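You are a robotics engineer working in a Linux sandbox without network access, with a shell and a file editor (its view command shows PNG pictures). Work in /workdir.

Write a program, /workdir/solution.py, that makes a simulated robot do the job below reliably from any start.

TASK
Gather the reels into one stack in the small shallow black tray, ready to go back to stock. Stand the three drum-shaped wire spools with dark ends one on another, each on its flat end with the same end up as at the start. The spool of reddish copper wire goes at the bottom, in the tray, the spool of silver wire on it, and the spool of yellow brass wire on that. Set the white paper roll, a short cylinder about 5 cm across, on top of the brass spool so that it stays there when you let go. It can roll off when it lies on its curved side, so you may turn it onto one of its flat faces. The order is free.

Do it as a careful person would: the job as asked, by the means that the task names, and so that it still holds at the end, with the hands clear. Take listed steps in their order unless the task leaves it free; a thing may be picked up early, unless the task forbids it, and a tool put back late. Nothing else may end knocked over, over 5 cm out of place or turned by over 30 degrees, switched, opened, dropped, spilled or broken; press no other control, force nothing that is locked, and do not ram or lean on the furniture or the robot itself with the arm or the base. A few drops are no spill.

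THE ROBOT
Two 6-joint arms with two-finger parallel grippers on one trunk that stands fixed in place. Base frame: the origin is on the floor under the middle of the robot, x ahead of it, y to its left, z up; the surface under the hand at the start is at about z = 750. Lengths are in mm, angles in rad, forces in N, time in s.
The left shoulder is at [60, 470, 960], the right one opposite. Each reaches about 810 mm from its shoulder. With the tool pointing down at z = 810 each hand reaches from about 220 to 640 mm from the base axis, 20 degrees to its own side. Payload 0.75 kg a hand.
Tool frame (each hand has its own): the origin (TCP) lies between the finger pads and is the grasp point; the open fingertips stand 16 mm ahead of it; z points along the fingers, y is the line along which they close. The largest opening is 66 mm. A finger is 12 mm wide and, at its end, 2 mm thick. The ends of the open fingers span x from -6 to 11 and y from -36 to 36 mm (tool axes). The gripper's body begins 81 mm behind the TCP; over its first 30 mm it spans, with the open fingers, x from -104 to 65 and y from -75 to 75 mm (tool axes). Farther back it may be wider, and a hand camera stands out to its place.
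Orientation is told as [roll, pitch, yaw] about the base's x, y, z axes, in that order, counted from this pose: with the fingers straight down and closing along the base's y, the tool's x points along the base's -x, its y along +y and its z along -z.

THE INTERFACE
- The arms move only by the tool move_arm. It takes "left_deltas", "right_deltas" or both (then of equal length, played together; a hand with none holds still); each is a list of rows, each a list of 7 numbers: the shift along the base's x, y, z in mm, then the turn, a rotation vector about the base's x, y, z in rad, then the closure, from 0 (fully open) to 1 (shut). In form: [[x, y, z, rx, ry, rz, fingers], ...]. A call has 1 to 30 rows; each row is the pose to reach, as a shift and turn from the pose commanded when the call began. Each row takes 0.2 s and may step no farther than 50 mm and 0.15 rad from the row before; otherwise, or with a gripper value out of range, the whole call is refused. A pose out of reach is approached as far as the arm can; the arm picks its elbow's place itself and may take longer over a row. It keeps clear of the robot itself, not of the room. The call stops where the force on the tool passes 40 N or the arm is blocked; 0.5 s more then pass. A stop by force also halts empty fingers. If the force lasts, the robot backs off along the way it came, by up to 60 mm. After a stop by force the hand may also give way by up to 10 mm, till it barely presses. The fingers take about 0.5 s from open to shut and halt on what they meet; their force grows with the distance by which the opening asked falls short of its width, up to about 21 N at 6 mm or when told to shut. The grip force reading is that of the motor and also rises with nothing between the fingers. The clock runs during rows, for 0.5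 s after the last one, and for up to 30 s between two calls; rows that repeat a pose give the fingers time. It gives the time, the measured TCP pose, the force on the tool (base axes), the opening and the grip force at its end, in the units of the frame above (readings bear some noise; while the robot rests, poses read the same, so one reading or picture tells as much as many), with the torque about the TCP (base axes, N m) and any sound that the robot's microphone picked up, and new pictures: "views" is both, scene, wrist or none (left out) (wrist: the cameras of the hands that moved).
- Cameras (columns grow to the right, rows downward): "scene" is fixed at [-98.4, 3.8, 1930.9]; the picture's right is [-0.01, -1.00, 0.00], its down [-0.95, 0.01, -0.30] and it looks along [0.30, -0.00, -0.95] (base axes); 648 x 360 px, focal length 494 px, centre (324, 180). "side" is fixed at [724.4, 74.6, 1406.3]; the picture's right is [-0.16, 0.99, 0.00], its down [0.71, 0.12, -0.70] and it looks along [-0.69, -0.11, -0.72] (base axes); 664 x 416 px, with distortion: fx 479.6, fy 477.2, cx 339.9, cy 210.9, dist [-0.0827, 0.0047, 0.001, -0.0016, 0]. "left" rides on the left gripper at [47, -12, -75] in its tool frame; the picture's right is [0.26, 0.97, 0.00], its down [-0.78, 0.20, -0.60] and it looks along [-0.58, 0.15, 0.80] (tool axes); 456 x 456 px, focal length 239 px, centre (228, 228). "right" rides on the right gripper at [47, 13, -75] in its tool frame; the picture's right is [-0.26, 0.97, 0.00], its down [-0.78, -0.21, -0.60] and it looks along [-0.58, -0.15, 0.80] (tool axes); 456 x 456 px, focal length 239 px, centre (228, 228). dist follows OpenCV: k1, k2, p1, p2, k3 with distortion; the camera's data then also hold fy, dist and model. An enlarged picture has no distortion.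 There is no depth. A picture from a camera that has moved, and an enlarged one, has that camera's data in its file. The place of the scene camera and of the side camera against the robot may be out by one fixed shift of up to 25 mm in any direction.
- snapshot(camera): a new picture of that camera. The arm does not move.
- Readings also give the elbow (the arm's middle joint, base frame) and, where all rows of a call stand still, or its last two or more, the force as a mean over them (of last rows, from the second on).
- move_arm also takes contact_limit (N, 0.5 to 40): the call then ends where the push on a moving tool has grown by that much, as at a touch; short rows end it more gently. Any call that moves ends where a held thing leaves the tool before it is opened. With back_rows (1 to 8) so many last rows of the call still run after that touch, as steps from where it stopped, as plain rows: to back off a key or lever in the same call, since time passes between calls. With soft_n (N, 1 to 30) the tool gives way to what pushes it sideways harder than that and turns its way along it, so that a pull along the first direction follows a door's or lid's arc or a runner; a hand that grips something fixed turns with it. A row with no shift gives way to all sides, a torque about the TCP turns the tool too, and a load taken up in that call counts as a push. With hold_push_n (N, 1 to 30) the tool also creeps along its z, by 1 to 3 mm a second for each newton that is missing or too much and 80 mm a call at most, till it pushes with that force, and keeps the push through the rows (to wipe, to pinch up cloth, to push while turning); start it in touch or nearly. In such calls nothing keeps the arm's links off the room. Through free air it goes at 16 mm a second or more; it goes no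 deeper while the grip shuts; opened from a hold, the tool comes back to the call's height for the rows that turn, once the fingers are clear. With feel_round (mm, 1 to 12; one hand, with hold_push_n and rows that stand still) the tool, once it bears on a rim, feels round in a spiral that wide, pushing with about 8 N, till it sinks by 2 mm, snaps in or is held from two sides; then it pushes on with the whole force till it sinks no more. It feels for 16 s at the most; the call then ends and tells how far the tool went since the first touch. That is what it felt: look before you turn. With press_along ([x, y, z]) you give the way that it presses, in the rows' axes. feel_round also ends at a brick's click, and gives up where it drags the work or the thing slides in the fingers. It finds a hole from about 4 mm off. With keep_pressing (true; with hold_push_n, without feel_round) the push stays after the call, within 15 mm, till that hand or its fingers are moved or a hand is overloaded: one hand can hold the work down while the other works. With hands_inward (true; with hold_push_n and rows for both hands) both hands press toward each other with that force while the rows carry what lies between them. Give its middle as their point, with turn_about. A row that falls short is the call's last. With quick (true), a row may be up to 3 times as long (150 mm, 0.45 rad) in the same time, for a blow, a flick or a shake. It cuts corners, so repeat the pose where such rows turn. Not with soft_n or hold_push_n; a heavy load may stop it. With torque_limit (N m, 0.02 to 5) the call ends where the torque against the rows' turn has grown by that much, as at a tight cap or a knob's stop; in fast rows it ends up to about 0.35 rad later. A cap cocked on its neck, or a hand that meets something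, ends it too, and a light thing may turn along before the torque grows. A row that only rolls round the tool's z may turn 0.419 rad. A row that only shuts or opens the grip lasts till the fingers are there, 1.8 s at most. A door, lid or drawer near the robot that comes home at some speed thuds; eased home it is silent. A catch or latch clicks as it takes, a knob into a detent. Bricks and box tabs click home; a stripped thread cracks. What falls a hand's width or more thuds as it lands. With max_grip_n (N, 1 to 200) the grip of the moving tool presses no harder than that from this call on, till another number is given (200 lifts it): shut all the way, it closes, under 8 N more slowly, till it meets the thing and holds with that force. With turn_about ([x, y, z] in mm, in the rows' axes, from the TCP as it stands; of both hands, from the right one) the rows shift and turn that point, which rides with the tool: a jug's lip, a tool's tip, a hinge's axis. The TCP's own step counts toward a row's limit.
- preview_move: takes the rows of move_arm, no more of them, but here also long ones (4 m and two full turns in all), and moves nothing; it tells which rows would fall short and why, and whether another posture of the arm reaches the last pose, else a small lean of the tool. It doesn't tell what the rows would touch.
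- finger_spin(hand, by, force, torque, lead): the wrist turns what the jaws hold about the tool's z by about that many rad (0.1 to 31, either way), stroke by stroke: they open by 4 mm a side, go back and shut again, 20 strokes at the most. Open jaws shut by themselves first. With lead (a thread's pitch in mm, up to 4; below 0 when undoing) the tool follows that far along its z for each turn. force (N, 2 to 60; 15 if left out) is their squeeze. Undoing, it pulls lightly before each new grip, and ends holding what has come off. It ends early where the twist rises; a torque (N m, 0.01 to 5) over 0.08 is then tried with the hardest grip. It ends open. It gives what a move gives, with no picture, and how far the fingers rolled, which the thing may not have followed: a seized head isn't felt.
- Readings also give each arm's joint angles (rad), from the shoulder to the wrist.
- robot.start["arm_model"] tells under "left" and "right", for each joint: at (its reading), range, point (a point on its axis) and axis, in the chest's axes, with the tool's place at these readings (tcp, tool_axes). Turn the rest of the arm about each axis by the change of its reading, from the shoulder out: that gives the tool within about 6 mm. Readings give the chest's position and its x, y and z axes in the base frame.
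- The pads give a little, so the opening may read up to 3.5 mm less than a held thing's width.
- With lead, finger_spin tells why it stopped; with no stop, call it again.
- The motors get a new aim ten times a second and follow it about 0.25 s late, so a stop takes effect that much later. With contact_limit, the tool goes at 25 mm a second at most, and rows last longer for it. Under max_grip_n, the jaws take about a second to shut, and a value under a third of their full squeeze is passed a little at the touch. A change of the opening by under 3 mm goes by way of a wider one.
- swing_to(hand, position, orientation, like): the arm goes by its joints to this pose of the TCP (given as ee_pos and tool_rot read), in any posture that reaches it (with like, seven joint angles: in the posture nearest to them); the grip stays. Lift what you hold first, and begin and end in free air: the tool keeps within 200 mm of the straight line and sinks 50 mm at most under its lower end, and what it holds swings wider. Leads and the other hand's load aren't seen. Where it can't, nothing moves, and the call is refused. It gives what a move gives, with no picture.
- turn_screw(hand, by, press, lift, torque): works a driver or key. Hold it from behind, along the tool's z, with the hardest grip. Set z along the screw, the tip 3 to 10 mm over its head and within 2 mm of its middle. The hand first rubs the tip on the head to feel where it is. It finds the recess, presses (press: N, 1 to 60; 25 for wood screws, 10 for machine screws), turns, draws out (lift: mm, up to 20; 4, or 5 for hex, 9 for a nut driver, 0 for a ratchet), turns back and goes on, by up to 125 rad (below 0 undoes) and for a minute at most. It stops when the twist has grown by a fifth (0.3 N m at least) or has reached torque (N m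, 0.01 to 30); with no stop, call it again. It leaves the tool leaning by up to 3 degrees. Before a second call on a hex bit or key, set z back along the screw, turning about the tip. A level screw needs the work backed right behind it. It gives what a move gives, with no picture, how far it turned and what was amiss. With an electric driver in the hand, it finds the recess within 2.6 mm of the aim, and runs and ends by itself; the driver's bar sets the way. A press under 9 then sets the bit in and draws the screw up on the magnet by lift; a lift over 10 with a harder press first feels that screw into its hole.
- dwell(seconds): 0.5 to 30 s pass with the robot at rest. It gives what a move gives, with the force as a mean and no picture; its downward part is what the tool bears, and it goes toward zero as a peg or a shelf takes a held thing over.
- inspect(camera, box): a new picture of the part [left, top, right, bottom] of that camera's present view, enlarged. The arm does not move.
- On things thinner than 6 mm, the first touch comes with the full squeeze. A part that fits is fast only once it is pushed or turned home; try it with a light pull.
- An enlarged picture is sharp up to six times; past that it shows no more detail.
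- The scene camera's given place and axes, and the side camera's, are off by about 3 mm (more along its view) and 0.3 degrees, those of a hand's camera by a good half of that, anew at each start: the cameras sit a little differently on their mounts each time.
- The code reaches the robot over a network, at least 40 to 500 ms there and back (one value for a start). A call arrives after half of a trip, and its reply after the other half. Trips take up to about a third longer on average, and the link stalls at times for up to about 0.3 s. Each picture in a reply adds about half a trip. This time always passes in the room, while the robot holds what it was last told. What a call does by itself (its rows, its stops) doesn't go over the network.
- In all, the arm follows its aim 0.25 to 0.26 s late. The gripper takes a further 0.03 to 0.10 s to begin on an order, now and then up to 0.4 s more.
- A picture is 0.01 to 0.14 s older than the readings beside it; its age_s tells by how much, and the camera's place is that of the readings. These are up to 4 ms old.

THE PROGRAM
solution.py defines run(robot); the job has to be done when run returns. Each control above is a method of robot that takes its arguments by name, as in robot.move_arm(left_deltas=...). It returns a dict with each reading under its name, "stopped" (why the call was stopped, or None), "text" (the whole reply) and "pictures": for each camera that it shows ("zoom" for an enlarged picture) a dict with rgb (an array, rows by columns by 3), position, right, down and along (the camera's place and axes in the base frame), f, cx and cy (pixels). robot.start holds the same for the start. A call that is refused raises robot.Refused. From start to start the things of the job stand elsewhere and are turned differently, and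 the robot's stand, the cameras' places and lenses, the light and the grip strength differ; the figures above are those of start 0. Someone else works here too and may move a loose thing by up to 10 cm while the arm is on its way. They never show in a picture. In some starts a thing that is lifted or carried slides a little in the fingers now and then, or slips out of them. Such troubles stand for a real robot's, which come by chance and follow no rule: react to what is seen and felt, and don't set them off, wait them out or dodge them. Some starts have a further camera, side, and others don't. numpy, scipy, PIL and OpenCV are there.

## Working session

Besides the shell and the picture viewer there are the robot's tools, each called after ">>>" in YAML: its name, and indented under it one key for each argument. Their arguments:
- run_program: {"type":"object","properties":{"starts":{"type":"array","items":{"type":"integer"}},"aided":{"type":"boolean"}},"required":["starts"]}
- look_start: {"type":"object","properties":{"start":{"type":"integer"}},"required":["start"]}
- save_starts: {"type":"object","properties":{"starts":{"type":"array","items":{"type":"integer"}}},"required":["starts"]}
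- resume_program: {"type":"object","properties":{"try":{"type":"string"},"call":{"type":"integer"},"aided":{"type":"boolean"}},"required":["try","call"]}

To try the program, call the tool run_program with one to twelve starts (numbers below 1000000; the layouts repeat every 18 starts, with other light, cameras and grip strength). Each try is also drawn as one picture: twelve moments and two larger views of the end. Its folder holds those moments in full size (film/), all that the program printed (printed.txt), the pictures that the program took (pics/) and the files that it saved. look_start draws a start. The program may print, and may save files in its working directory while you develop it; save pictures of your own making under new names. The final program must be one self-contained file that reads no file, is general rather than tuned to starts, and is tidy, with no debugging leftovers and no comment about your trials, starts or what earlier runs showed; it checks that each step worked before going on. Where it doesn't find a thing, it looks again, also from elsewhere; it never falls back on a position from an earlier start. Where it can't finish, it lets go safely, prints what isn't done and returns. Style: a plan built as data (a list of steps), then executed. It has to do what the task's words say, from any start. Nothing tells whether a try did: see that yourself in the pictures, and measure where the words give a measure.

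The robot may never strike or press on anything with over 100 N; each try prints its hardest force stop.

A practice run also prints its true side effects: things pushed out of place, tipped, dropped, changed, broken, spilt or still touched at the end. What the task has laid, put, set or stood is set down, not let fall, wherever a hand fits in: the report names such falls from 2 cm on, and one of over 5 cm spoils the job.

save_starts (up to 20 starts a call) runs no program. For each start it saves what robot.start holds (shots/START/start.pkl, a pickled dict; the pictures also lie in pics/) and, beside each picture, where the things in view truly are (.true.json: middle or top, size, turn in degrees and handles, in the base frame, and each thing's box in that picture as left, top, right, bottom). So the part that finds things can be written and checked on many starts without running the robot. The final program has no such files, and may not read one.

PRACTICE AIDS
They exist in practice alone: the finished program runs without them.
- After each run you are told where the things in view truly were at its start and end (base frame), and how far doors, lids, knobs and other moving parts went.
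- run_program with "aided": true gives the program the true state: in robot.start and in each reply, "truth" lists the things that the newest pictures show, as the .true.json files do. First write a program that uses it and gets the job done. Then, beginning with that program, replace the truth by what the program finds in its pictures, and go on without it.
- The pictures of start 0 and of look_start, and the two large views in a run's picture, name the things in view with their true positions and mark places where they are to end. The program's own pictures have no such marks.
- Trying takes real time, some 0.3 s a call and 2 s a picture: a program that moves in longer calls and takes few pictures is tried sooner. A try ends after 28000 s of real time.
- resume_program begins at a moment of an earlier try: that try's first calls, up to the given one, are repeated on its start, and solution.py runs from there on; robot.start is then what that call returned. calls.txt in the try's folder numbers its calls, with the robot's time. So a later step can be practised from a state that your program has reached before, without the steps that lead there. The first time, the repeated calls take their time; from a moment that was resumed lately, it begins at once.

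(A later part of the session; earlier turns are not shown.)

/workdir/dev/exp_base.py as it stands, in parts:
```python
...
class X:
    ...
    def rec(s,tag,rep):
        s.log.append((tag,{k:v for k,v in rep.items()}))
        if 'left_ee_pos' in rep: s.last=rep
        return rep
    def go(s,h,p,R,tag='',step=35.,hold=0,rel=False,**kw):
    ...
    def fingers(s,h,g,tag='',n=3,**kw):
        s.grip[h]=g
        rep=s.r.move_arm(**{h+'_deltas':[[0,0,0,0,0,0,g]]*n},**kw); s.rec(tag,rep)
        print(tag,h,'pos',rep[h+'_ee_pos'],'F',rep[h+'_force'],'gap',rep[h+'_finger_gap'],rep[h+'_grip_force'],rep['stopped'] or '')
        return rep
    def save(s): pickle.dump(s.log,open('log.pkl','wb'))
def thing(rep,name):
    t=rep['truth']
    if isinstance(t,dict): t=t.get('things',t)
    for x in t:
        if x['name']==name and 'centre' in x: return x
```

```bash
cd /workdir/runs/002_start0; ls . pics film; cut -c1-700 printed.txt | head -120
```

```text
.:
calls.txt
film
film.png
log.pkl
pics
printed.txt
solution.py

film:
00_0s.png
01_2s.png
02_8s.png
03_13s.png
04_19s.png
05_24s.png
06_35s.png
07_42s.png
08_45s.png
09_46s.png
10_48s.png
11_49s.png

pics:
000_left.json
000_left.png
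000_right.json
000_right.png
000_scene.json
000_scene.png
000_side.json
000_side.png
001_left.json
001_left.png
001_scene.json
001_scene.png
002_zoom.json
002_zoom.png
003_left.json
003_left.png
004_left.json
004_left.png
005_zoom.json
005_zoom.png
060_left.json
060_left.png
060_scene.json
060_scene.png
061_left.json
061_left.png
061_scene.json
061_scene.png
062_zoom.json
062_zoom.png
063_left.json
063_left.png
063_scene.json
063_scene.png
064_zoom.json
064_zoom.png
065_zoom.json
065_zoom.png
066_zoom.json
066_zoom.png
<class 'list'> [{'name': 'copper wire spool', 'centre': [294.0, 57.0, 763.0], 'size': [60.0, 60.0, 26.0], 'yaw': 128.0, 'tilt': 0, 'foot_top_z': [750.0, 776.0]}, {'name': 'black tray', 'top': [396.0, -20.0, 754.0], 'size': [144.0, 74.0], 'yaw': -89.0}, {'name': 'silver wire spool', 'centre': [242.0, -50.0, 763.0], 'size': [60.0, 60.0, 26.0], 'yaw': -133.0, 'tilt': 0, 'foot_top_z': [750.0, 776.0]}, {'name': 'brass wire spool', 'centre': [357.0, 169.0, 763.0], 'size': [60.0, 60.0, 26.0], 'yaw': 148.0, 'tilt': 0, 'foot_top_z': [750.0, 776.0]}, {'name': 'tag roll', 'centre': [336.0, -179.0, 775.0], 'size': [40.0
['Refused', '_answer', '_n', 'start']
h150 left t 1.8 cmd [357. 169. 913.] err [-0.9 -0.1  7.9] rot [-0.7 -0.4 -0. ] F [2.3, -2.9, 5.5] gap 66.1 0.0 
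time_s: 1.8
left_ee_pos: [356.1, 168.9, 920.9]
left_tool_rot: [-0.012, -0.007, 0.0]
left_force: [2.3, -2.9, 5.5]
left_torque: [0.26, 0.21, 0.02]
left_finger_gap: 66.1
left_grip_force: 0.0
left_joint angles: [0.792, 0.283, 0.0, 1.667, 0.003, 1.18, 0.791]
left_elbow: [159.0, 369.9, 1231.0]
right_ee_pos: [327.6, -133.7, 989.5]
right_tool_rot: [-0.007, 0.007, 0.0]
right_force: [-6.0, -6.4, -3.9]
right_torque: [0.22, -0.29, -0.02]
right_finger_gap: 66.1
right_grip_force: 0.1
right_joint angles: [0.899, 0.262, 0.0, 1.459, 0.002, 1.429, 0.897]
right_elbow: [144.0, -364.1, 1233.8]
left joints allow a turn about the tool's z of: [3.84, -2.269]
chest position: [0.2, -0.0, 959.9]
chest axes: [[1.0, 0.0, 0.0], [0.0, 1.0, 0.0], [0.0, 0.0, 1.0]]
dict_keys(['stopped', 'text', 'time_s', 'left_ee_pos', 'left_tool_rot', 'left_force', 'left_torque', 'left_finger_gap', 'left_grip_force', 'left_joint angles', 'left_elbow', 'right_ee_pos', 'right_tool_rot', 'right_force', 'right_torque', 'right_finger_gap', 'right_grip_force', 'right_joint angles', 'right_elbow', "left joints allow a turn about the tool's z of", 'chest position', 'chest axes', 'truth', 'pictures'])
1.78 times; it has an f, cx and cy of its own
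{'position': array([307.9, 157.7, 996.1]), 'right': array([-0.2548,  0.9669, -0.0154]), 'down': array([0.771 , 0.2127, 0.6001]), 'along': array([ 0.5836,  0.1411, -0.7997]), 'f': 425.9, 'cx': 228.0, 'cy': 406.1, 'age_s': 0.046, 'rgb': (456, 456, 3)}
h100 left t 3.0 cmd [357. 169. 863.] err [ 0.  -0.1  7.8] rot [-0.8 -0.5 -0.1] F [2.8, -3.2, 6.0] gap 66.1 0.0 
h60 left t 4.0 cmd [357. 169. 823.] err [-0.5  1.   7. ] rot [-0.7 -0.6 -0. ] F [3.5, -4.3, 6.3] gap 66.1 0.1 
{'position': array([308. , 158.7, 905.7]), 'right': array([-0.2552,  0.9668, -0.015 ]), 'down': array([0.7705, 0.2127, 0.601 ]), 'along': array([ 0.5842,  0.1418, -0.7991]), 'f': 239.1, 'cx': 228.0, 'cy': 228.0, 'age_s': 0.046, 'rgb': (456, 456, 3)}
step0 left t 5.2 cmd [358.5 169.  833. ] err [-4.   4.7 -3.5] rot [ 0.1  0.2 -0.1] F [-2.4, 2.1, -3.3] gap 66.1 0.2 
step0 left t 6.0 cmd [360. 169. 833.] err [-5.3  5.  -3. ] rot [ 0.1  0.3 -0.1] F [-9.8, 7.8, -2.9] gap 66.1 0.1 
step0 left t 6.8 cmd [361.5 169.  833. ] err [-5.3  4.9 -2.1] rot [ 0.1  0.3 -0.1] F [-9.1, 8.4, -2.6] gap 66.1 0.0 
step0 left t 7.6 cmd [363. 169. 833.] err [-5.5  4.4 -0.9] rot [ 0.   0.2 -0.1] F [-9.1, 8.3, -2.0] gap 66.1 0.0 
step0 left t 8.4 cmd [364.5 169.  833. ] err [-5.   3.8  0.5] rot [-0.2  0.  -0.1] F [-11.5, 9.6, -0.8] gap 66.1 0.1 
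step0 left t 9.2 cmd [366. 169. 833.] err [-4.9  4.3  1.3] rot [-0.2  0.  -0.1] F [-11.4, 10.1, -0.2] gap 66.1 0.1 
step0 left t 10.0 cmd [364.5 169.  833. ] err [-3.2  4.2  1.5] rot [-0.2 -0.1 -0.1] F [-7.6, 6.3, -1.0] gap 66.1 0.0 
step0 left t 10.8 cmd [363. 169. 833.] err [-1.6  4.1  1.5] rot [-0.3 -0.1 -0.1] F [-2.7, 4.1, 1.5] gap 66.1 0.0 
step0 left t 11.6 cmd [361.5 169.  833. ] err [-0.7  3.2  1.3] rot [-0.3 -0.1 -0.2] F [1.5, -0.5, 2.2] gap 66.1 0.0 
step0 left t 12.3 cmd [360. 169. 833.] err [-0.8  2.8  0.6] rot [-0.2  0.  -0.2] F [8.1, -7.1, 1.1] gap 66.1 0.0 
step0 left t 13.1 cmd [358.5 169.  833. ] err [-1.6  2.9 -0.4] rot [ 0.   0.2 -0.1] F [7.9, -7.7, 1.6] gap 66.1 0.1 
step0 left t 13.9 cmd [357. 169. 833.] err [-1.4  3.1 -1.3] rot [ 0.   0.2 -0.1] F [9.3, -7.1, 1.1] gap 66.1 0.1 
step0 left t 14.7 cmd [355.5 169.  833. ] err [-1.7  3.8 -2.7] rot [ 0.2  0.3 -0.1] F [9.7, -8.5, -1.1] gap 66.1 0.0 
step0 left t 15.5 cmd [354. 169. 833.] err [-2.1  4.5 -3.8] rot [ 0.3  0.5 -0.1] F [11.2, -9.7, -1.0] gap 66.1 0.0 
step0 left t 16.3 cmd [357. 169. 833.] err [-5.2  4.5 -3.8] rot [ 0.3  0.5 -0.1] F [3.4, -2.3, -2.0] gap 66.1 0.0 
step1 left t 17.1 cmd [357.  170.5 833. ] err [-5.   3.2 -3.7] rot [ 0.3  0.5 -0.1] F [3.2, -3.3, -1.8] gap 66.1 0.0 
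step1 left t 17.9 cmd [357. 172. 833.] err [-4.2  2.4 -3.7] rot [ 0.3  0.5 -0.1] F [5.7, -6.3, -2.3] gap 66.1 0.0 
step1 left t 18.7 cmd [357.  173.5 833. ] err [-4.1  1.8 -4.2] rot [ 0.4  0.6 -0.1] F [9.8, -10.5, -2.8] gap 66.1 0.1 
step1 left t 19.4 cmd [357. 175. 833.] err [-4.2  1.8 -5.1] rot [ 0.4  0.6 -0.1] F [12.0, -11.1, -3.0] gap 66.1 0.1 
step1 left t 20.2 cmd [357.  176.5 833. ] err [-4.8  3.  -6.9] rot [ 0.6  0.7 -0.1] F [10.9, -12.6, -3.1] gap 66.1 0.0 
step1 left t 21.0 cmd [357. 178. 833.] err [-4.2  2.3 -7.3] rot [ 0.6  0.7 -0.1] F [10.7, -12.8, -4.4] gap 66.1 0.0 
step1 left t 21.8 cmd [357.  176.5 833. ] err [-4.7  4.6 -7.7] rot [ 0.6  0.9 -0.1] F [7.3, -8.1, -4.5] gap 66.1 0.0 
step1 left t 22.6 cmd [357. 175. 833.] err [-4.7  6.1 -7.6] rot [ 0.6  0.9 -0.1] F [2.1, -0.4, -4.3] gap 66.1 0.1 
step1 left t 23.4 cmd [357.  173.5 833. ] err [-4.7  7.3 -7.4] rot [ 0.6  0.7 -0.1] F [-1.6, 3.3, -5.2] gap 66.1 0.0 
step1 left t 24.2 cmd [357. 172. 833.] err [-5.1  7.8 -7. ] rot [ 0.5  0.7 -0.1] F [-5.3, 5.7, -5.8] gap 66.1 0.0 
step1 left t 25.0 cmd [357.  170.5 833. ] err [-4.   7.4 -5.5] rot [ 0.3  0.5 -0.1] F [-5.7, 6.3, -5.1] gap 66.1 0.1 
step1 left t 25.8 cmd [357. 169. 833.] err [-3.4  6.3 -3.6] rot [ 0.1  0.4 -0.1] F [-7.0, 9.0, -4.0] gap 66.1 0.0 
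step1 left t 26.6 cmd [357.  167.5 833. ] err [-3.3  6.2 -2.8] rot [ 0.1  0.3 -0.1] F [-9.0, 8.8, -3.1] gap 66.1 0.0 
step1 left t 27.3 cmd [357. 166. 833.] err [-3.   7.2 -2.4] rot [ 0.   0.2 -0.1] F [-8.3, 10.3, -2.8] gap 66.1 0.0 
step1 left t 28.1 cmd [357. 169. 833.] err [-3.   4.  -2.4] rot [ 0.   0.2 -0.1] F [2.3, -1.7, 0.6] gap 66.1 0.1 
step2 left t 28.9 cmd [357.  169.  834.5] err [-3.   4.  -3.9] rot [ 0.   0.2 -0.1] F [0.4, -0.6, -3.0] gap 66.1 0.1 
step2 left t 29.7 cmd [357. 169. 836.] err [-3.4  4.4 -5.3] rot [ 0.1  0.3 -0.1] F [0.5, -0.9, -3.6] gap 66.1 0.0 
step2 left t 30.5 cmd [357.  169.  837.5] err [-4.3  5.5 -6.5] rot [ 0.4  0.6 -0.1] F [-3.5, 4.8, -5.8] gap 66.1 0.1 
step2 left t 31.3 cmd [357. 169. 839.] err [-4.7  5.6 -7.7] rot [ 0.5  0.7 -0.1] F [-1.8, 3.9, -5.7] gap 66.1 0.1 
step2 left t 32.1 cmd [357.  169.  840.5] err [-5.1  6.1 -9.1] rot [ 0.6  0.9 -0.1] F [-0.9, 0.3, -7.9] gap 66.1 0.1 
step2 left t 32.9 cmd [357. 169. 842.] err [ -5.4   6.4 -10.1] rot [ 0.8  1.  -0.1] F [-4.0, 3.3, -7.7] gap 66.1 0.1 
step2 left t 33.7 cmd [357.  169.  840.5] err [-5.3  6.1 -8.1] rot [ 0.7  1.  -0.1] F [0.6, 0.9, -5.7] gap 66.1 0.1 
step2 left t 34.5 cmd [357. 169. 839.] err [-5.1  5.9 -6.4] rot [ 0.7  0.9 -0.1] F [-0.4, 0.4, -4.5] gap 66.1 0.0 
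step2 left t 35.3 cmd [357.  169.  837.5] err [-4.7  5.2 -4.8] rot [ 0.6  0.8 -0.1] F [-0.9, 0.6, -3.4] gap 66.1 0.1 
step2 left t 36.1 cmd [357. 169. 836.] err [-4.3  4.8 -3.2] rot [ 0.4  0.7 -0.1] F [1.8, -1.4, -2.7] gap 66.1 0.0 
step2 left t 36.9 cmd [357.  169.  834.5] err [-3.4  4.1 -1.7] rot [ 0.2  0.4 -0.1] F [4.2, -4.8, -0.1] gap 66.1 0.1 
step2 left t 37.7 cmd [357. 169. 833.] err [-2.9  3.7 -0.2] rot [ 0.1  0.3 -0.1] F [1.4, -1.6, 0.6] gap 66.1 0.1 
step2 left t 38.5 cmd [357.  169.  831.5] err [-2.5  3.5  1.3] rot [-0.1  0.2 -0.1] F [1.3, -1.4, 0.9] gap 66.1 0.0 
step2 left t 39.3 cmd [357. 169. 830.] err [-1.5  2.4  2.8] rot [-0.4 -0.1 -0.1] F [5.0, -5.7, 3.4] gap 66.1 0.0 
step2 left t 40.1 cmd [357. 169. 833.] err [-1.7  2.6 -0.3] rot [-0.3 -0.1 -0.1] F [2.1, -2.7, -0.8] gap 66.1 0.0 
[355.0, 172.2, 832.5] [2.3, -3.6, -1.6]
[354.9, 172.4, 832.6] [-0.3, 0.9, -2.7]
tilt left t 45.3 cmd [297. 219. 853.] err [-1.6  2.7 -2.1] rot [0.4 1.3 0. ] F [9.9, -10.8, -5.2] gap 66.1 0.0 
tilt2 left t 46.4 cmd [327. 194. 818.] err [-6.9  5.5  3.5] rot [-0.1  0.7 -0.6] F [-8.1, 8.3, 6.1] gap 66.1 0.1 
tray left t 48.5 cmd [356.  20. 848.] err [-2.6  8.   0.4] rot [-0.2  0.5 -0.4] F [-8.1, 15.1, 1.7] gap 66.1 0.1 
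{'stopped': None, 'text': 'left hand would fall short: row 1, 2, 3 (row 1: joint 2 at its end (1 is at the shoulder); short by 57.0 mm and 0.0 rad; no clear posture reaches the last pose from here)', 'left hand would fall short': 'row 1, 2, 3 (row 1: joint 2 at its end (1 is at the shoulder); short by 57.0 mm and 0.0 rad; no clear posture reaches the last pose from here)', 'truth': [{'name': 'copper wire spool', 'centre': [294.0, 57.0, 763.0], 'size': [60.0, 60.0, 26.0], 'yaw': 128.0, 'tilt': 0, 'foot_top_z': [750.0, 776.0]}, {'name': 'black tray', 'top': [396.0, -20.0, 754.0], 'size': [144.0, 74.0], 'yaw': -89.0}, {'name': 'silver wire spool', 'centre': [242.0, -50.0, 763.0], 'size': [60.0,
```

```bash
cd /workdir; cat > dev/mont.py <<'E'
import sys
from PIL import Image, ImageDraw
def mont(files,out,cols=3,size=None):
    ims=[Image.open(f).convert('RGB') for f in files]
    if size: ims=[i.resize((size,int(i.height*size/i.width))) for i in ims]
    w=max(i.width for i in ims); h=max(i.height for i in ims)
    rows=(len(ims)+cols-1)//cols
    m=Image.new('RGB',(w*cols,h*rows))
    for k,(i,f) in enumerate(zip(ims,files)):
        m.paste(i,((k%cols)*w,(k//cols)*h)); ImageDraw.Draw(m).text(((k%cols)*w+3,(k//cols)*h+3),f.split('/')[-1],fill=(255,0,0))
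    m.save(out)
if __name__=='__main__':
    mont(sys.argv[4:],sys.argv[1],int(sys.argv[2]),int(sys.argv[3]) or None)
E
cd runs/002_start0/pics; python3 /workdir/dev/mont.py /workdir/view/a.png 3 0 001_left.png 002_zoom.png 003_left.png 004_left.png 060_left.png 061_left.png 062_zoom.png 063_left.png 064_zoom.png;  python3 /workdir/dev/mont.py /workdir/view/b.png 2 0 065_zoom.png 066_zoom.png
```

```text
(no output)
```

View /workdir/view/a.png

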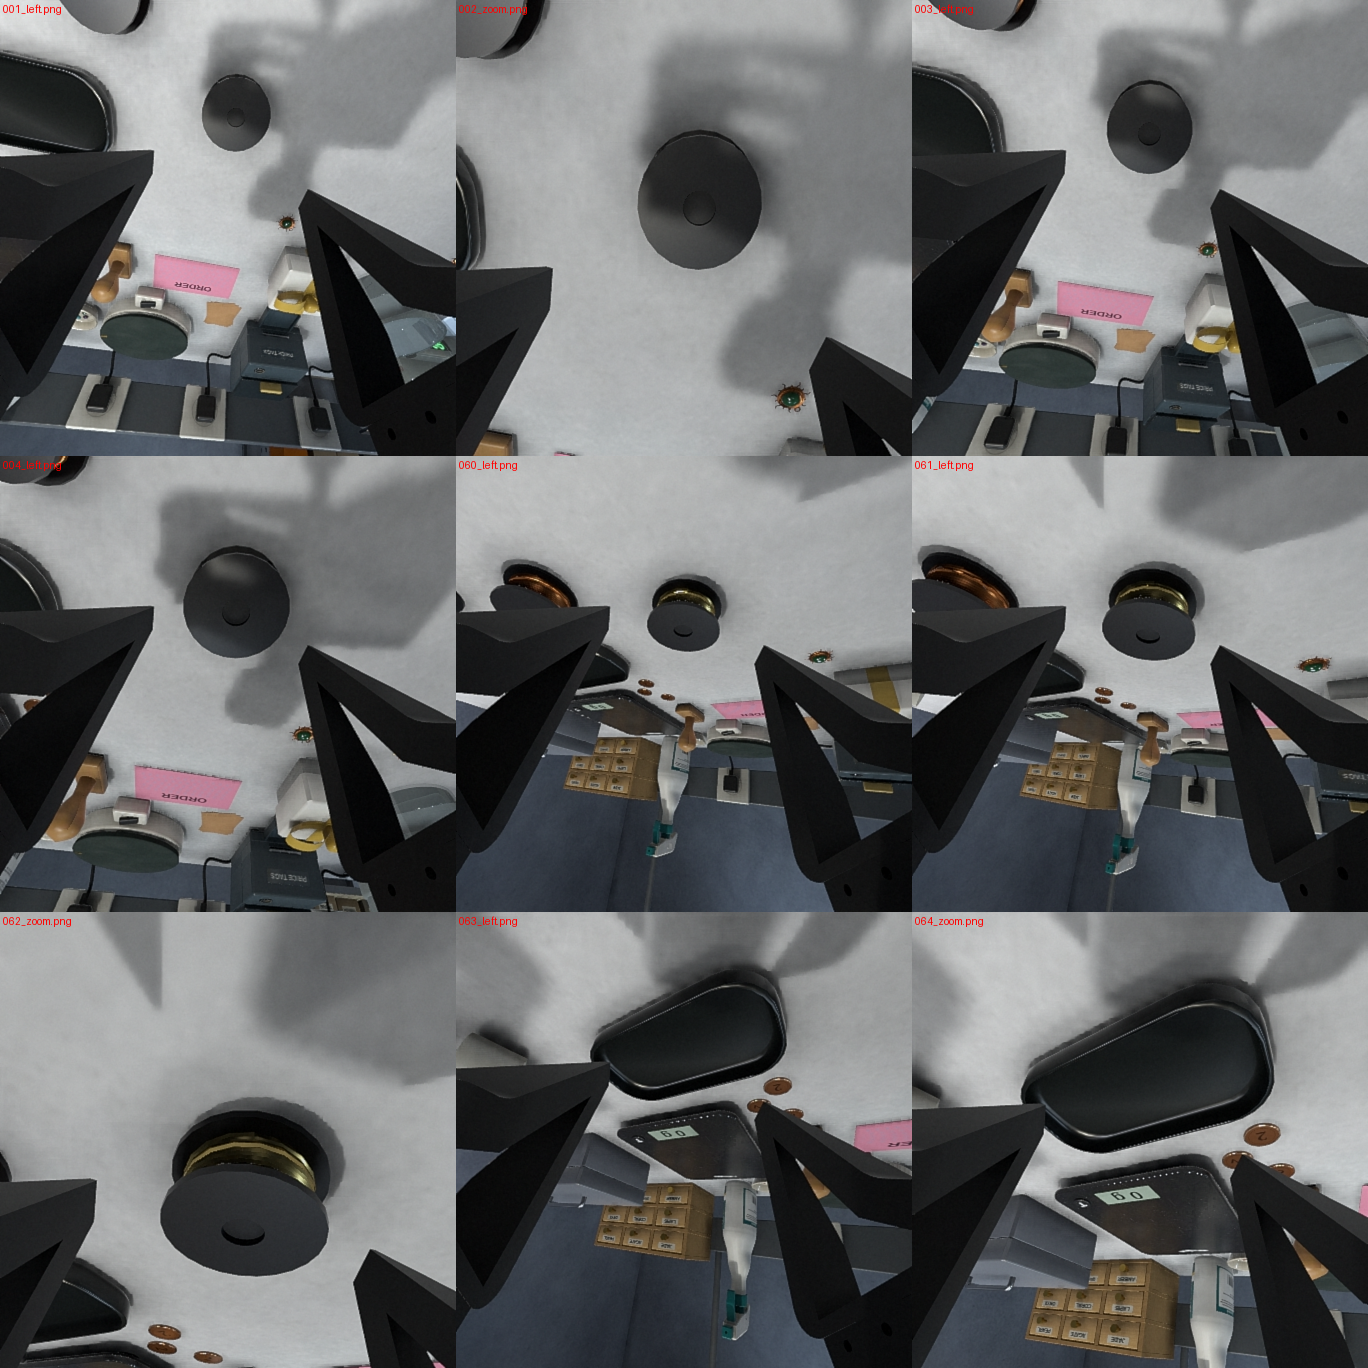

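View /workdir/view/b.png

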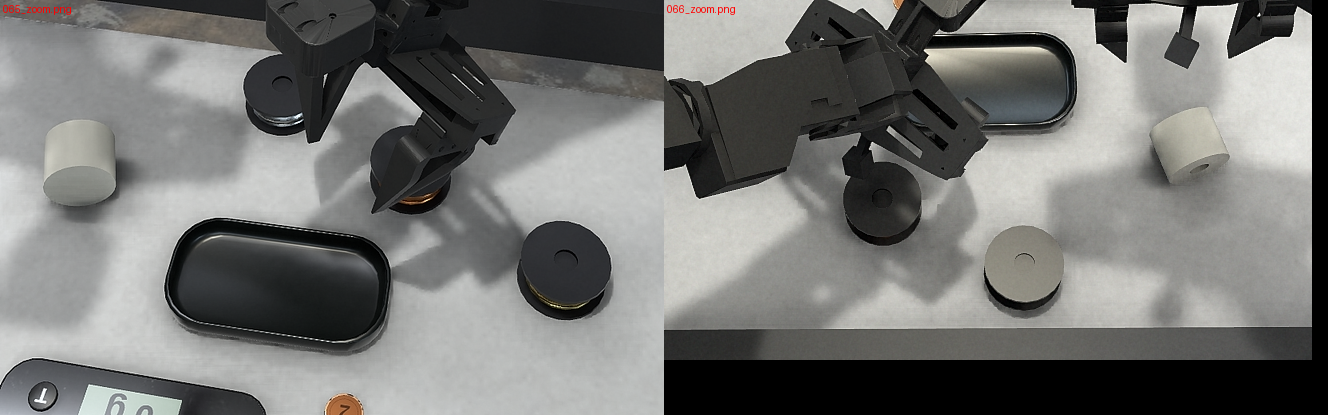

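```bash
cd /workdir; cat > dev/kin.py <<'E'
import numpy as np
from scipy.spatial.transform import Rotation as Rot
R0=np.diag([-1.,1.,-1.])
def tool_R(rpy): return Rot.from_euler('xyz',rpy).as_matrix()@R0
def rotm(v): return Rot.from_rotvec(v).as_matrix()
def rotv(R): return Rot.from_matrix(R).as_rotvec()
def aim(yaw,tilt):
    return Rot.from_euler('z',yaw).as_matrix()@Rot.from_euler('y',-tilt).as_matrix()@R0
class Chain:
    def __init__(s,start,h):
        m=start['arm_model'][h]; s.use=[i for i,a in enumerate(m['axis']) if np.linalg.norm(a)>.5]
        c=np.array(start['chest position']); 
        s.at=np.array(m['at'])[s.use]; s.range=np.array(m['range'])[s.use]
        s.point=np.array(m['point'])[s.use]+c; ax=np.array(m['axis'])[s.use]; s.axis=ax/np.linalg.norm(ax,axis=1)[:,None]
        s.tcp=np.array(m['tcp'])+c; s.R=Rot.from_matrix(np.array(m['tool_axes']).T).as_matrix()
    def fk(s,q):
        R=np.eye(3); t=np.zeros(3); ax=[];pt=[]
        for a,p,d in zip(s.axis,s.point,q-s.at):
            ax.append(R@a); pt.append(R@p+t)
            Q=rotm(a*d); t=t+R@(p-Q@p); R=R@Q
        p=R@s.tcp+t; ax=np.array(ax); pt=np.array(pt)
        J=np.vstack([np.cross(ax,p-pt).T,ax.T])
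        return p,R@s.R,J
    def ik(s,p,R,q):
        q=q.copy()
        for _ in range(50):
            p1,R1,J=s.fk(q); e=np.r_[p-p1,rotv(R@R1.T)]
            W=np.r_[1,1,1,200,200,200.]
            if np.abs(e*W).max()<1e-3: break
            dq=np.linalg.solve((J.T*W**2)@J+np.eye(6)*1,(J.T*W**2)@e)
            q+=dq*min(1,.3/np.abs(dq).max())
        return q
E
cat > dev/an1.py <<'E'
import pickle,re,sys; sys.path.insert(0,'dev')
from kin import *
np.set_printoptions(suppress=True,linewidth=200)
st=pickle.load(open('shots/0/start.pkl','rb')); ch=Chain(st,'left')
log=[l for l in pickle.load(open('runs/002_start0/log.pkl','rb')) if l[0] not in('z','dw')]
cmds=[np.array(re.search(r'cmd \[(.*?)\]',l).group(1).split(),float) for l in open('runs/002_start0/printed.txt') if ' cmd [' in l]
qp=ch.at
for (tag,r),c in zip(log,cmds):
    R=aim(-.7,.5) if tag in('tilt','tilt2','tray') else aim(0,0)
    q=np.array(r['left_joint angles'])[ch.use]
    p,Rm,J=ch.fk(q)
    qm=ch.ik(np.array(r['left_ee_pos']),tool_R(r['left_tool_rot']),q)
    qc=ch.ik(c,R,q)
    tau=J.T@np.r_[np.array(r['left_force'])/1000,r['left_torque']]
    print(tag,'fkerr',(p-r['left_ee_pos']).round(1),'lag',((qc-qm)*1000).round(1),'moved',((qm-qp)*1000).round(0),'tau',tau.round(2)); qp=qm
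E
python3 dev/an1.py
```

```text
h150 fkerr [ 0.2  0.4 -0.3] lag [-0.1 19.7 -1.5 -3.7 -4.8  1.4] moved [-250.  113.  358.    4. -496. -250.] tau [ 0.15 -2.13 -2.36  0.05 -0.42  0.02]
h100 fkerr [ 0.4 -0.1  0.3] lag [ 1.5 21.9 -5.6 -4.1 -0.   5.6] moved [  -2.   72.   74.    0. -149.   -4.] tau [ 0.08 -2.53 -2.67  0.01 -0.48  0.03]
h60 fkerr [ 0.1 -0.3 -0.4] lag [  1.1  25.  -14.7  -0.8   6.    1.7] moved [   0.   70.   45.   -3. -116.    4.] tau [ 0.21 -2.95 -3.2   0.03 -0.69  0.01]
step0 fkerr [ 0.6 -0.1  0. ] lag [  1.5   7.6 -27.7  -0.9  16.6   4. ] moved [-3.  1.  1.  0. 18. -5.] tau [ 0.09  1.34  1.55 -0.02  0.18 -0.  ]
step0 fkerr [ 0.3 -0.3 -0.2] lag [  0.5  10.9 -31.3  -2.6  15.5   4.1] moved [-2. -0. -1.  2.  3. -3.] tau [ 0.62  2.4   4.98  0.16  2.05 -0.02]
step0 fkerr [ 0.2  0.2 -0.2] lag [  0.3  12.5 -30.3  -2.6  12.9   3.9] moved [-2.  1. -6. -0.  5. -2.] tau [ 0.23  2.23  4.85  0.03  2.02 -0.02]
step0 fkerr [ 0.6  0.1 -0.1] lag [ -0.8  15.7 -31.1  -2.6  13.2   2.8] moved [-1. -0. -4.  0.  2. -1.] tau [0.22 2.   4.71 0.05 2.05 0.01]
step0 fkerr [ 0.5 -0.   0.2] lag [ -0.6  19.  -31.   -3.5  14.8   3.5] moved [-3. -0. -5.  1.  1. -3.] tau [0.53 1.76 5.32 0.19 2.51 0.01]
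step0 fkerr [ 0.4 -0.1 -0.2] lag [  0.5  21.3 -31.7  -3.5  13.2   4.5] moved [-4.  1. -4.  0.  4. -3.] tau [0.29 1.63 5.37 0.11 2.67 0.05]
step0 fkerr [ 0.1 -0.  -0.1] lag [  2.4  19.  -26.9  -1.8  12.1   5.5] moved [ 0. -1.  0. -2. -1.  1.] tau [ 0.39  1.3   3.56  0.1   1.6  -0.03]
step0 fkerr [ 0.   0.1 -0.1] lag [  5.2  16.2 -22.   -2.7  10.7   8.8] moved [-0.  0. -0.  1. -1. -1.] tau [-0.39  0.    1.46 -0.24  0.99 -0.04]
step0 fkerr [0.3 0.7 0.1] lag [  5.2  12.4 -16.2  -2.7   8.7  10.8] moved [ 3.  1. -1. -0. -0.  1.] tau [-0.23 -0.9  -0.86 -0.19 -0.08 -0.07]
step0 fkerr [ 0.8 -0.1  0.5] lag [  4.7   9.4 -13.9  -3.5   7.3  10.7] moved [ 3.  0.  3.  1. -1.  3.] tau [-0.24 -1.51 -3.99 -0.19 -1.84 -0.05]
step0 fkerr [0.9 0.2 0.1] lag [  3.2   6.6 -13.   -2.6   4.3   6.7] moved [ 4.  0.  4. -1.  1.  7.] tau [-0.   -1.63 -4.09 -0.07 -1.76 -0.06]
step0 fkerr [-0.1 -0.2 -0.2] lag [  3.8   4.8 -13.7  -2.6   6.8   7.4] moved [ 2. -1.  6.  0. -5.  2.] tau [-0.59 -1.5  -4.18 -0.34 -1.86 -0.09]
step0 fkerr [-0.1 -0.2 -0. ] lag [  4.2   2.1 -14.8  -1.8   7.1   7.2] moved [ 2. -0.  6. -1. -2.  3.] tau [-0.3  -0.78 -4.18 -0.24 -2.15 -0.09]
step0 fkerr [ 0.2  0.1 -0.1] lag [  5.3  -0.3 -15.3  -3.6   5.7   9.5] moved [ 1. -0.  5.  2. -1.  0.] tau [-0.37 -1.06 -4.91 -0.28 -2.5  -0.12]
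step0 fkerr [ 0.6 -0.2 -0.1] lag [  0.1   5.5 -25.3  -3.6   9.9   4.2] moved [ 0. -0.  0.  0. -0.  0.] tau [-0.3   0.55 -0.81 -0.21 -0.57 -0.04]
step1 fkerr [ 0.7 -0.1 -0.2] lag [ -1.7   2.9 -20.3  -3.6   7.6   2.4] moved [-1. -0. -0. -0.  0. -1.] tau [ 0.02  0.34 -1.12 -0.03 -0.73  0.  ]
step1 fkerr [ 0.5 -0.2 -0.2] lag [ -1.7  -0.1 -15.1  -3.5   5.4   2.4] moved [-3.  0. -0. -0.  0. -3.] tau [ 0.12  0.13 -2.39  0.06 -1.42  0.04]
step1 fkerr [-0.1  0.6 -0.7] lag [ -2.5  -3.9 -10.7  -3.5   1.9   1.6] moved [-2.  1.  0. -0.  1. -2.] tau [ 0.14 -0.3  -4.37  0.07 -2.44  0.05]
step1 fkerr [ 0.5 -0.3  0.3] lag [ -2.7  -5.5 -11.7  -3.5   4.5   1.4] moved [-2. -1.  6. -0. -5. -2.] tau [-0.29 -0.5  -5.1  -0.13 -2.87  0.02]
step1 fkerr [0.3 0.8 0. ] lag [ -2.4  -8.1 -14.9  -1.7   6.    0.7] moved [-3. -0.  8. -2. -4. -2.] tau [ 0.52 -0.52 -5.2   0.2  -2.9   0.  ]
step1 fkerr [ 0.3  0.5 -0.1] lag [ -2.5 -11.3 -11.   -1.6   5.3   0.5] moved [-2.  0.  1. -0. -1. -2.] tau [ 0.63  0.01 -4.9   0.22 -2.9   0.02]
step1 fkerr [ 0.5 -0.   0.1] lag [  1.2  -7.7 -19.   -3.3   8.2   5.3] moved [-1. -1.  3.  2. -1. -2.] tau [ 0.29  0.72 -2.79  0.07 -1.86 -0.03]
step1 fkerr [ 0.5 -0.  -0. ] lag [  3.8  -4.7 -23.7  -3.3  10.    7.9] moved [ 0. -0. -0. -0.  0.  0.] tau [-0.45  1.63  0.42 -0.24 -0.27 -0.04]
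step1 fkerr [ 0.5  0.3 -0.2] lag [  5.1  -1.3 -28.7  -1.6  13.    8.2] moved [ 1. -1.  0. -2. -1.  2.] tau [-0.43  2.48  2.41 -0.27  0.54 -0.07]
step1 fkerr [ 0.2 -0.3  0.4] lag [  5.9   2.  -32.7  -3.4  15.1  10.1] moved [ 2. -0. -1.  2. -0.  1.] tau [-0.09  3.08  3.99 -0.1   1.19 -0.03]
step1 fkerr [ 0.8 -0.1  0.4] lag [  7.1   5.2 -32.   -3.5  16.8  11.2] moved [ 1. -0. -6.  0.  0.  1.] tau [-0.1   2.83  4.04 -0.15  1.28 -0.08]
step1 fkerr [0.6 0.4 0.1] lag [  6.5   7.8 -28.4  -4.4  14.3  11.1] moved [ 3.  0. -8.  1.  5.  3.] tau [-0.52  2.69  4.8  -0.31  1.8  -0.07]
step1 fkerr [-0.   0.1  0.1] lag [  5.8   9.8 -28.5  -2.6  13.8   9.4] moved [ 3.  1. -5. -2.  3.  4.] tau [ 0.11  2.51  5.1   0.    2.09 -0.03]
step1 fkerr [0.2 0.1 0.1] lag [  7.9  13.4 -33.2  -2.6  17.7  11.5] moved [ 0. -1. -0.  0. -2.  0.] tau [-0.58  2.44  5.22 -0.25  2.19  0.01]
step1 fkerr [ 0.7 -0.3  0.6] lag [  2.6   7.3 -22.6  -2.6  13.2   6.2] moved [ 0.  0. -1. -0.  0.  0.] tau [-0.18 -0.49 -1.09 -0.1  -0.44  0.  ]
step2 fkerr [ 0.7 -0.3  0.6] lag [  2.6   4.5 -23.8  -2.6  17.2   6.2] moved [0. 0. 0. 0. 0. 0.] tau [ 0.08  0.68 -0.02  0.01 -0.62 -0.02]
step2 fkerr [ 0.6 -0.1  0.5] lag [  2.6   1.8 -25.   -2.6  18.2   6.2] moved [ 0. -0. -0.  0.  3.  0.] tau [ 0.12  0.94  0.05  0.02 -0.64 -0.  ]
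step2 fkerr [ 0.5 -0.2  0.2] lag [  3.3  -0.8 -25.4  -3.5  13.5   7.4] moved [-1. -0. -1.  1.  9. -1.] tau [-0.33  2.73  3.17 -0.17  0.72 -0.04]
step2 fkerr [ 0.5  0.1 -0.1] lag [  2.8  -3.6 -25.5  -3.5  13.5   6.9] moved [ 1. -0. -1.  0.  4.  0.] tau [-0.56  2.44  2.43 -0.3   0.34 -0.05]
step2 fkerr [0.3 0.2 0.1] lag [  3.6  -6.  -27.   -5.2  14.7   8.8] moved [-1. -0.  0.  2.  3. -2.] tau [ 0.2   2.99  1.8   0.04 -0.26 -0.02]
step2 fkerr [-0.1  0.6 -0.4] lag [  3.   -9.  -26.1  -3.5  12.4   7.1] moved [ 1.  0. -2. -2.  6.  2.] tau [ 0.25  3.42  3.34  0.05  0.56 -0.04]
step2 fkerr [0.4 0.3 0. ] lag [  3.3  -5.2 -24.3  -5.2   8.3   8.4] moved [-0. -1. -0.  2. -0. -1.] tau [-0.44  2.46  1.5  -0.17  0.08  0.  ]
step2 fkerr [ 0.2  0.5 -0.2] lag [  2.6  -2.  -22.9  -3.5   5.1   6.8] moved [ 1. -0. -0. -2. -1.  2.] tau [ 0.04  2.16  1.51 -0.06  0.32 -0.04]
step2 fkerr [ 0.4  0.6 -0.3] lag [  2.1   0.4 -20.5  -3.5   3.1   6.2] moved [ 1.  0. -1.  0. -2.  1.] tau [ 0.11  1.97  1.63  0.01  0.62 -0.02]
step2 fkerr [ 0.1  0.9 -0.4] lag [  2.5   3.8 -19.8  -4.4   2.6   7.1] moved [-0. -1.  1.  1. -4. -1.] tau [-0.1   1.27  0.22 -0.06 -0.03 -0.02]
step2 fkerr [ 0.2  0.6 -0.4] lag [  2.1   6.7 -18.6  -2.6   4.1   5.7] moved [ 0. -0. -0. -2. -6.  1.] tau [ 0.16 -0.37 -1.97  0.06 -0.87  0.  ]
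step2 fkerr [ 0.3  0.4 -0.4] lag [  2.6   9.7 -17.7  -3.5   3.7   6.7] moved [-1. -0.  0.  1. -4. -1.] tau [ 0.1  -0.11 -0.53  0.01 -0.01 -0.04]
step2 fkerr [ 0.1  0.3 -0.4] lag [  3.6  13.  -17.2  -5.2   2.8   8.7] moved [-1. -0.  1.  2. -3. -2.] tau [ 0.03 -0.16 -0.48 -0.03  0.08  0.  ]
step2 fkerr [ 0.3  0.3 -0.4] lag [  3.1  16.  -16.3  -4.4   6.6   7.8] moved [ 0. -0.  0. -1. -8.  1.] tau [ 0.18 -1.94 -3.23  0.09 -1.06  0.01]
step2 fkerr [ 0.5  0.1 -0.3] lag [  2.5  10.1 -18.7  -2.6  13.6   6. ] moved [ 1.  0.  0. -2.  1.  2.] tau [ 0.19 -0.54 -1.52  0.05 -1.12 -0.02]
tilt fkerr [0.5 0.  0.1] lag [ 10.7  -1.5   1.8 -98.5 -14.5 101.2] moved [  58. -418.  668. -277. -711. -383.] tau [ 0.08  0.62 -4.08 -0.17 -1.63 -0.07]
tilt2 fkerr [ 0.4 -0.2 -0.1] lag [   4.3   30.6  -26.4 -150.7   -2.2  158. ] moved [ -16.  175.  -88. -141. -100.  121.] tau [-0.12 -0.32  3.66  0.11  1.77  0.05]
tray fkerr [ 0.8 -0.   0.7] lag [  8.9  23.8 -39.6 -20.5  19.8  25.8] moved [ 209.  314. -670.  101.  382.   52.] tau [-0.71  0.66  5.04  0.09  2.53 -0.09]
```

```bash
cd /workdir; cat dev/exp_base.py | sed 's/s.log.append((tag,{k:v for k,v in rep.items()}))/s.log.append((tag,dict({k:v for k,v in rep.items()},cmd=dict(s.cmd))))/' > dev/e.py; mv dev/e.py dev/exp_base.py; cat dev/exp_base.py > solution.py; cat >> solution.py <<'E'
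def zoom(x,h,rep,P,r,tag):
    c=rep['pictures'][h]; d=P-c['position']; z=d@c['along']
    u=c['cx']+c['f']*(d@c['right'])/z; v=c['cy']+c['f']*(d@c['down'])/z; s=max(40,c['f']*r/z)
    box=[int(max(0,u-s)),int(max(0,v-s)),int(min(456,u+s)),int(min(456,v+s))]
    if box[2]-box[0]>30 and box[3]-box[1]>30: x.rec(tag,x.r.inspect(camera=h,box=box))
def run(robot):
    x=X(robot); x.rec('start',robot.start)
    S={'left':np.array([60,470.]),'right':np.array([60,-470.])}
    T={n:thing(robot.start,n) for n in ['brass wire spool','copper wire spool','silver wire spool','black tray','tag roll']}
    for h,names in (('left',['brass wire spool','copper wire spool','black tray']),('right',['silver wire spool','tag roll','black tray'])):
        home=x.cmd[h]
        if h=='left':
            x.go('right',[300,-380,1000],aim(0.5,0),'park')
        for n in names:
            if T[n] is None: continue
            c=np.array(T[n]['centre']); d=c[:2]-S[h]; yaw=math.atan2(d[1],d[0]); u=np.r_[d/np.linalg.norm(d),0]
            far=np.linalg.norm(d)>570
            t0=0.5 if far else 0.
            rep=x.go(h,c+[0,0,130]-u*130,aim(yaw,0),n+'/obl',views='wrist'); zoom(x,h,rep,c,60 if 'tray' not in n else 100,n+'/zoom')
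            rep=x.go(h,c+[0,0,120],aim(yaw,t0),n+'/high',views='wrist')
            rep=x.go(h,c+[0,0,65],aim(yaw,t0),n+'/low',views='wrist')
            for k in range(2):
                rep2=x.rec(n+'/dwell',robot.dwell(seconds=1.5)); print('   dwell',rep2[h+'_ee_pos'],rep2[h+'_tool_rot'])
            if not far:
                rep=x.go(h,c+[0,0,75],aim(yaw,0.35),n+'/tilt',views='wrist')
                rep=x.go(h,c+[0,0,75],aim(yaw*0.3,0),n+'/yaw',views='wrist')
            x.go(h,c+[0,0,160]-u*30,aim(yaw,t0),n+'/up')
        x.go(h,[330,380*(1 if h=='left' else -1),1000],aim(-0.5 if h=='left' else .5,0),'park')
        x.go(h,[300,330*(1 if h=='left' else -1),880],aim(-0.5 if h=='left' else .5,-0.4),'fing',views='wrist')
        x.rec('fz',robot.inspect(camera=h,box=[120,110,348,260]))
        x.fingers(h,0.25,'f25',views='wrist'); x.fingers(h,1,'f100',views='wrist'); x.fingers(h,0,'f0',views='wrist')
        x.go(h,[330,380*(1 if h=='left' else -1),1000],aim(-0.5 if h=='left' else .5,0),'park',views='scene')
    h='right'
    for xx in (200,215,230,245):
        for yaw in (0,.6,1.1,1.57,-2.6):
            for tilt in (-.25,0,.25):
                p0,Rc=x.cmd[h]; rv=Rot.from_matrix(aim(yaw,tilt)@Rc.T).as_rotvec()
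                rows=[[*(np.array([xx,-100,z])-p0),*rv,0] for z in (900,800,785,770)]
                r=robot.preview_move(right_deltas=[[float(a) for a in r] for r in rows]); print('PV',xx,yaw,tilt,r['text'][:230])
    x.save()
E
```

```text
(no output)
```

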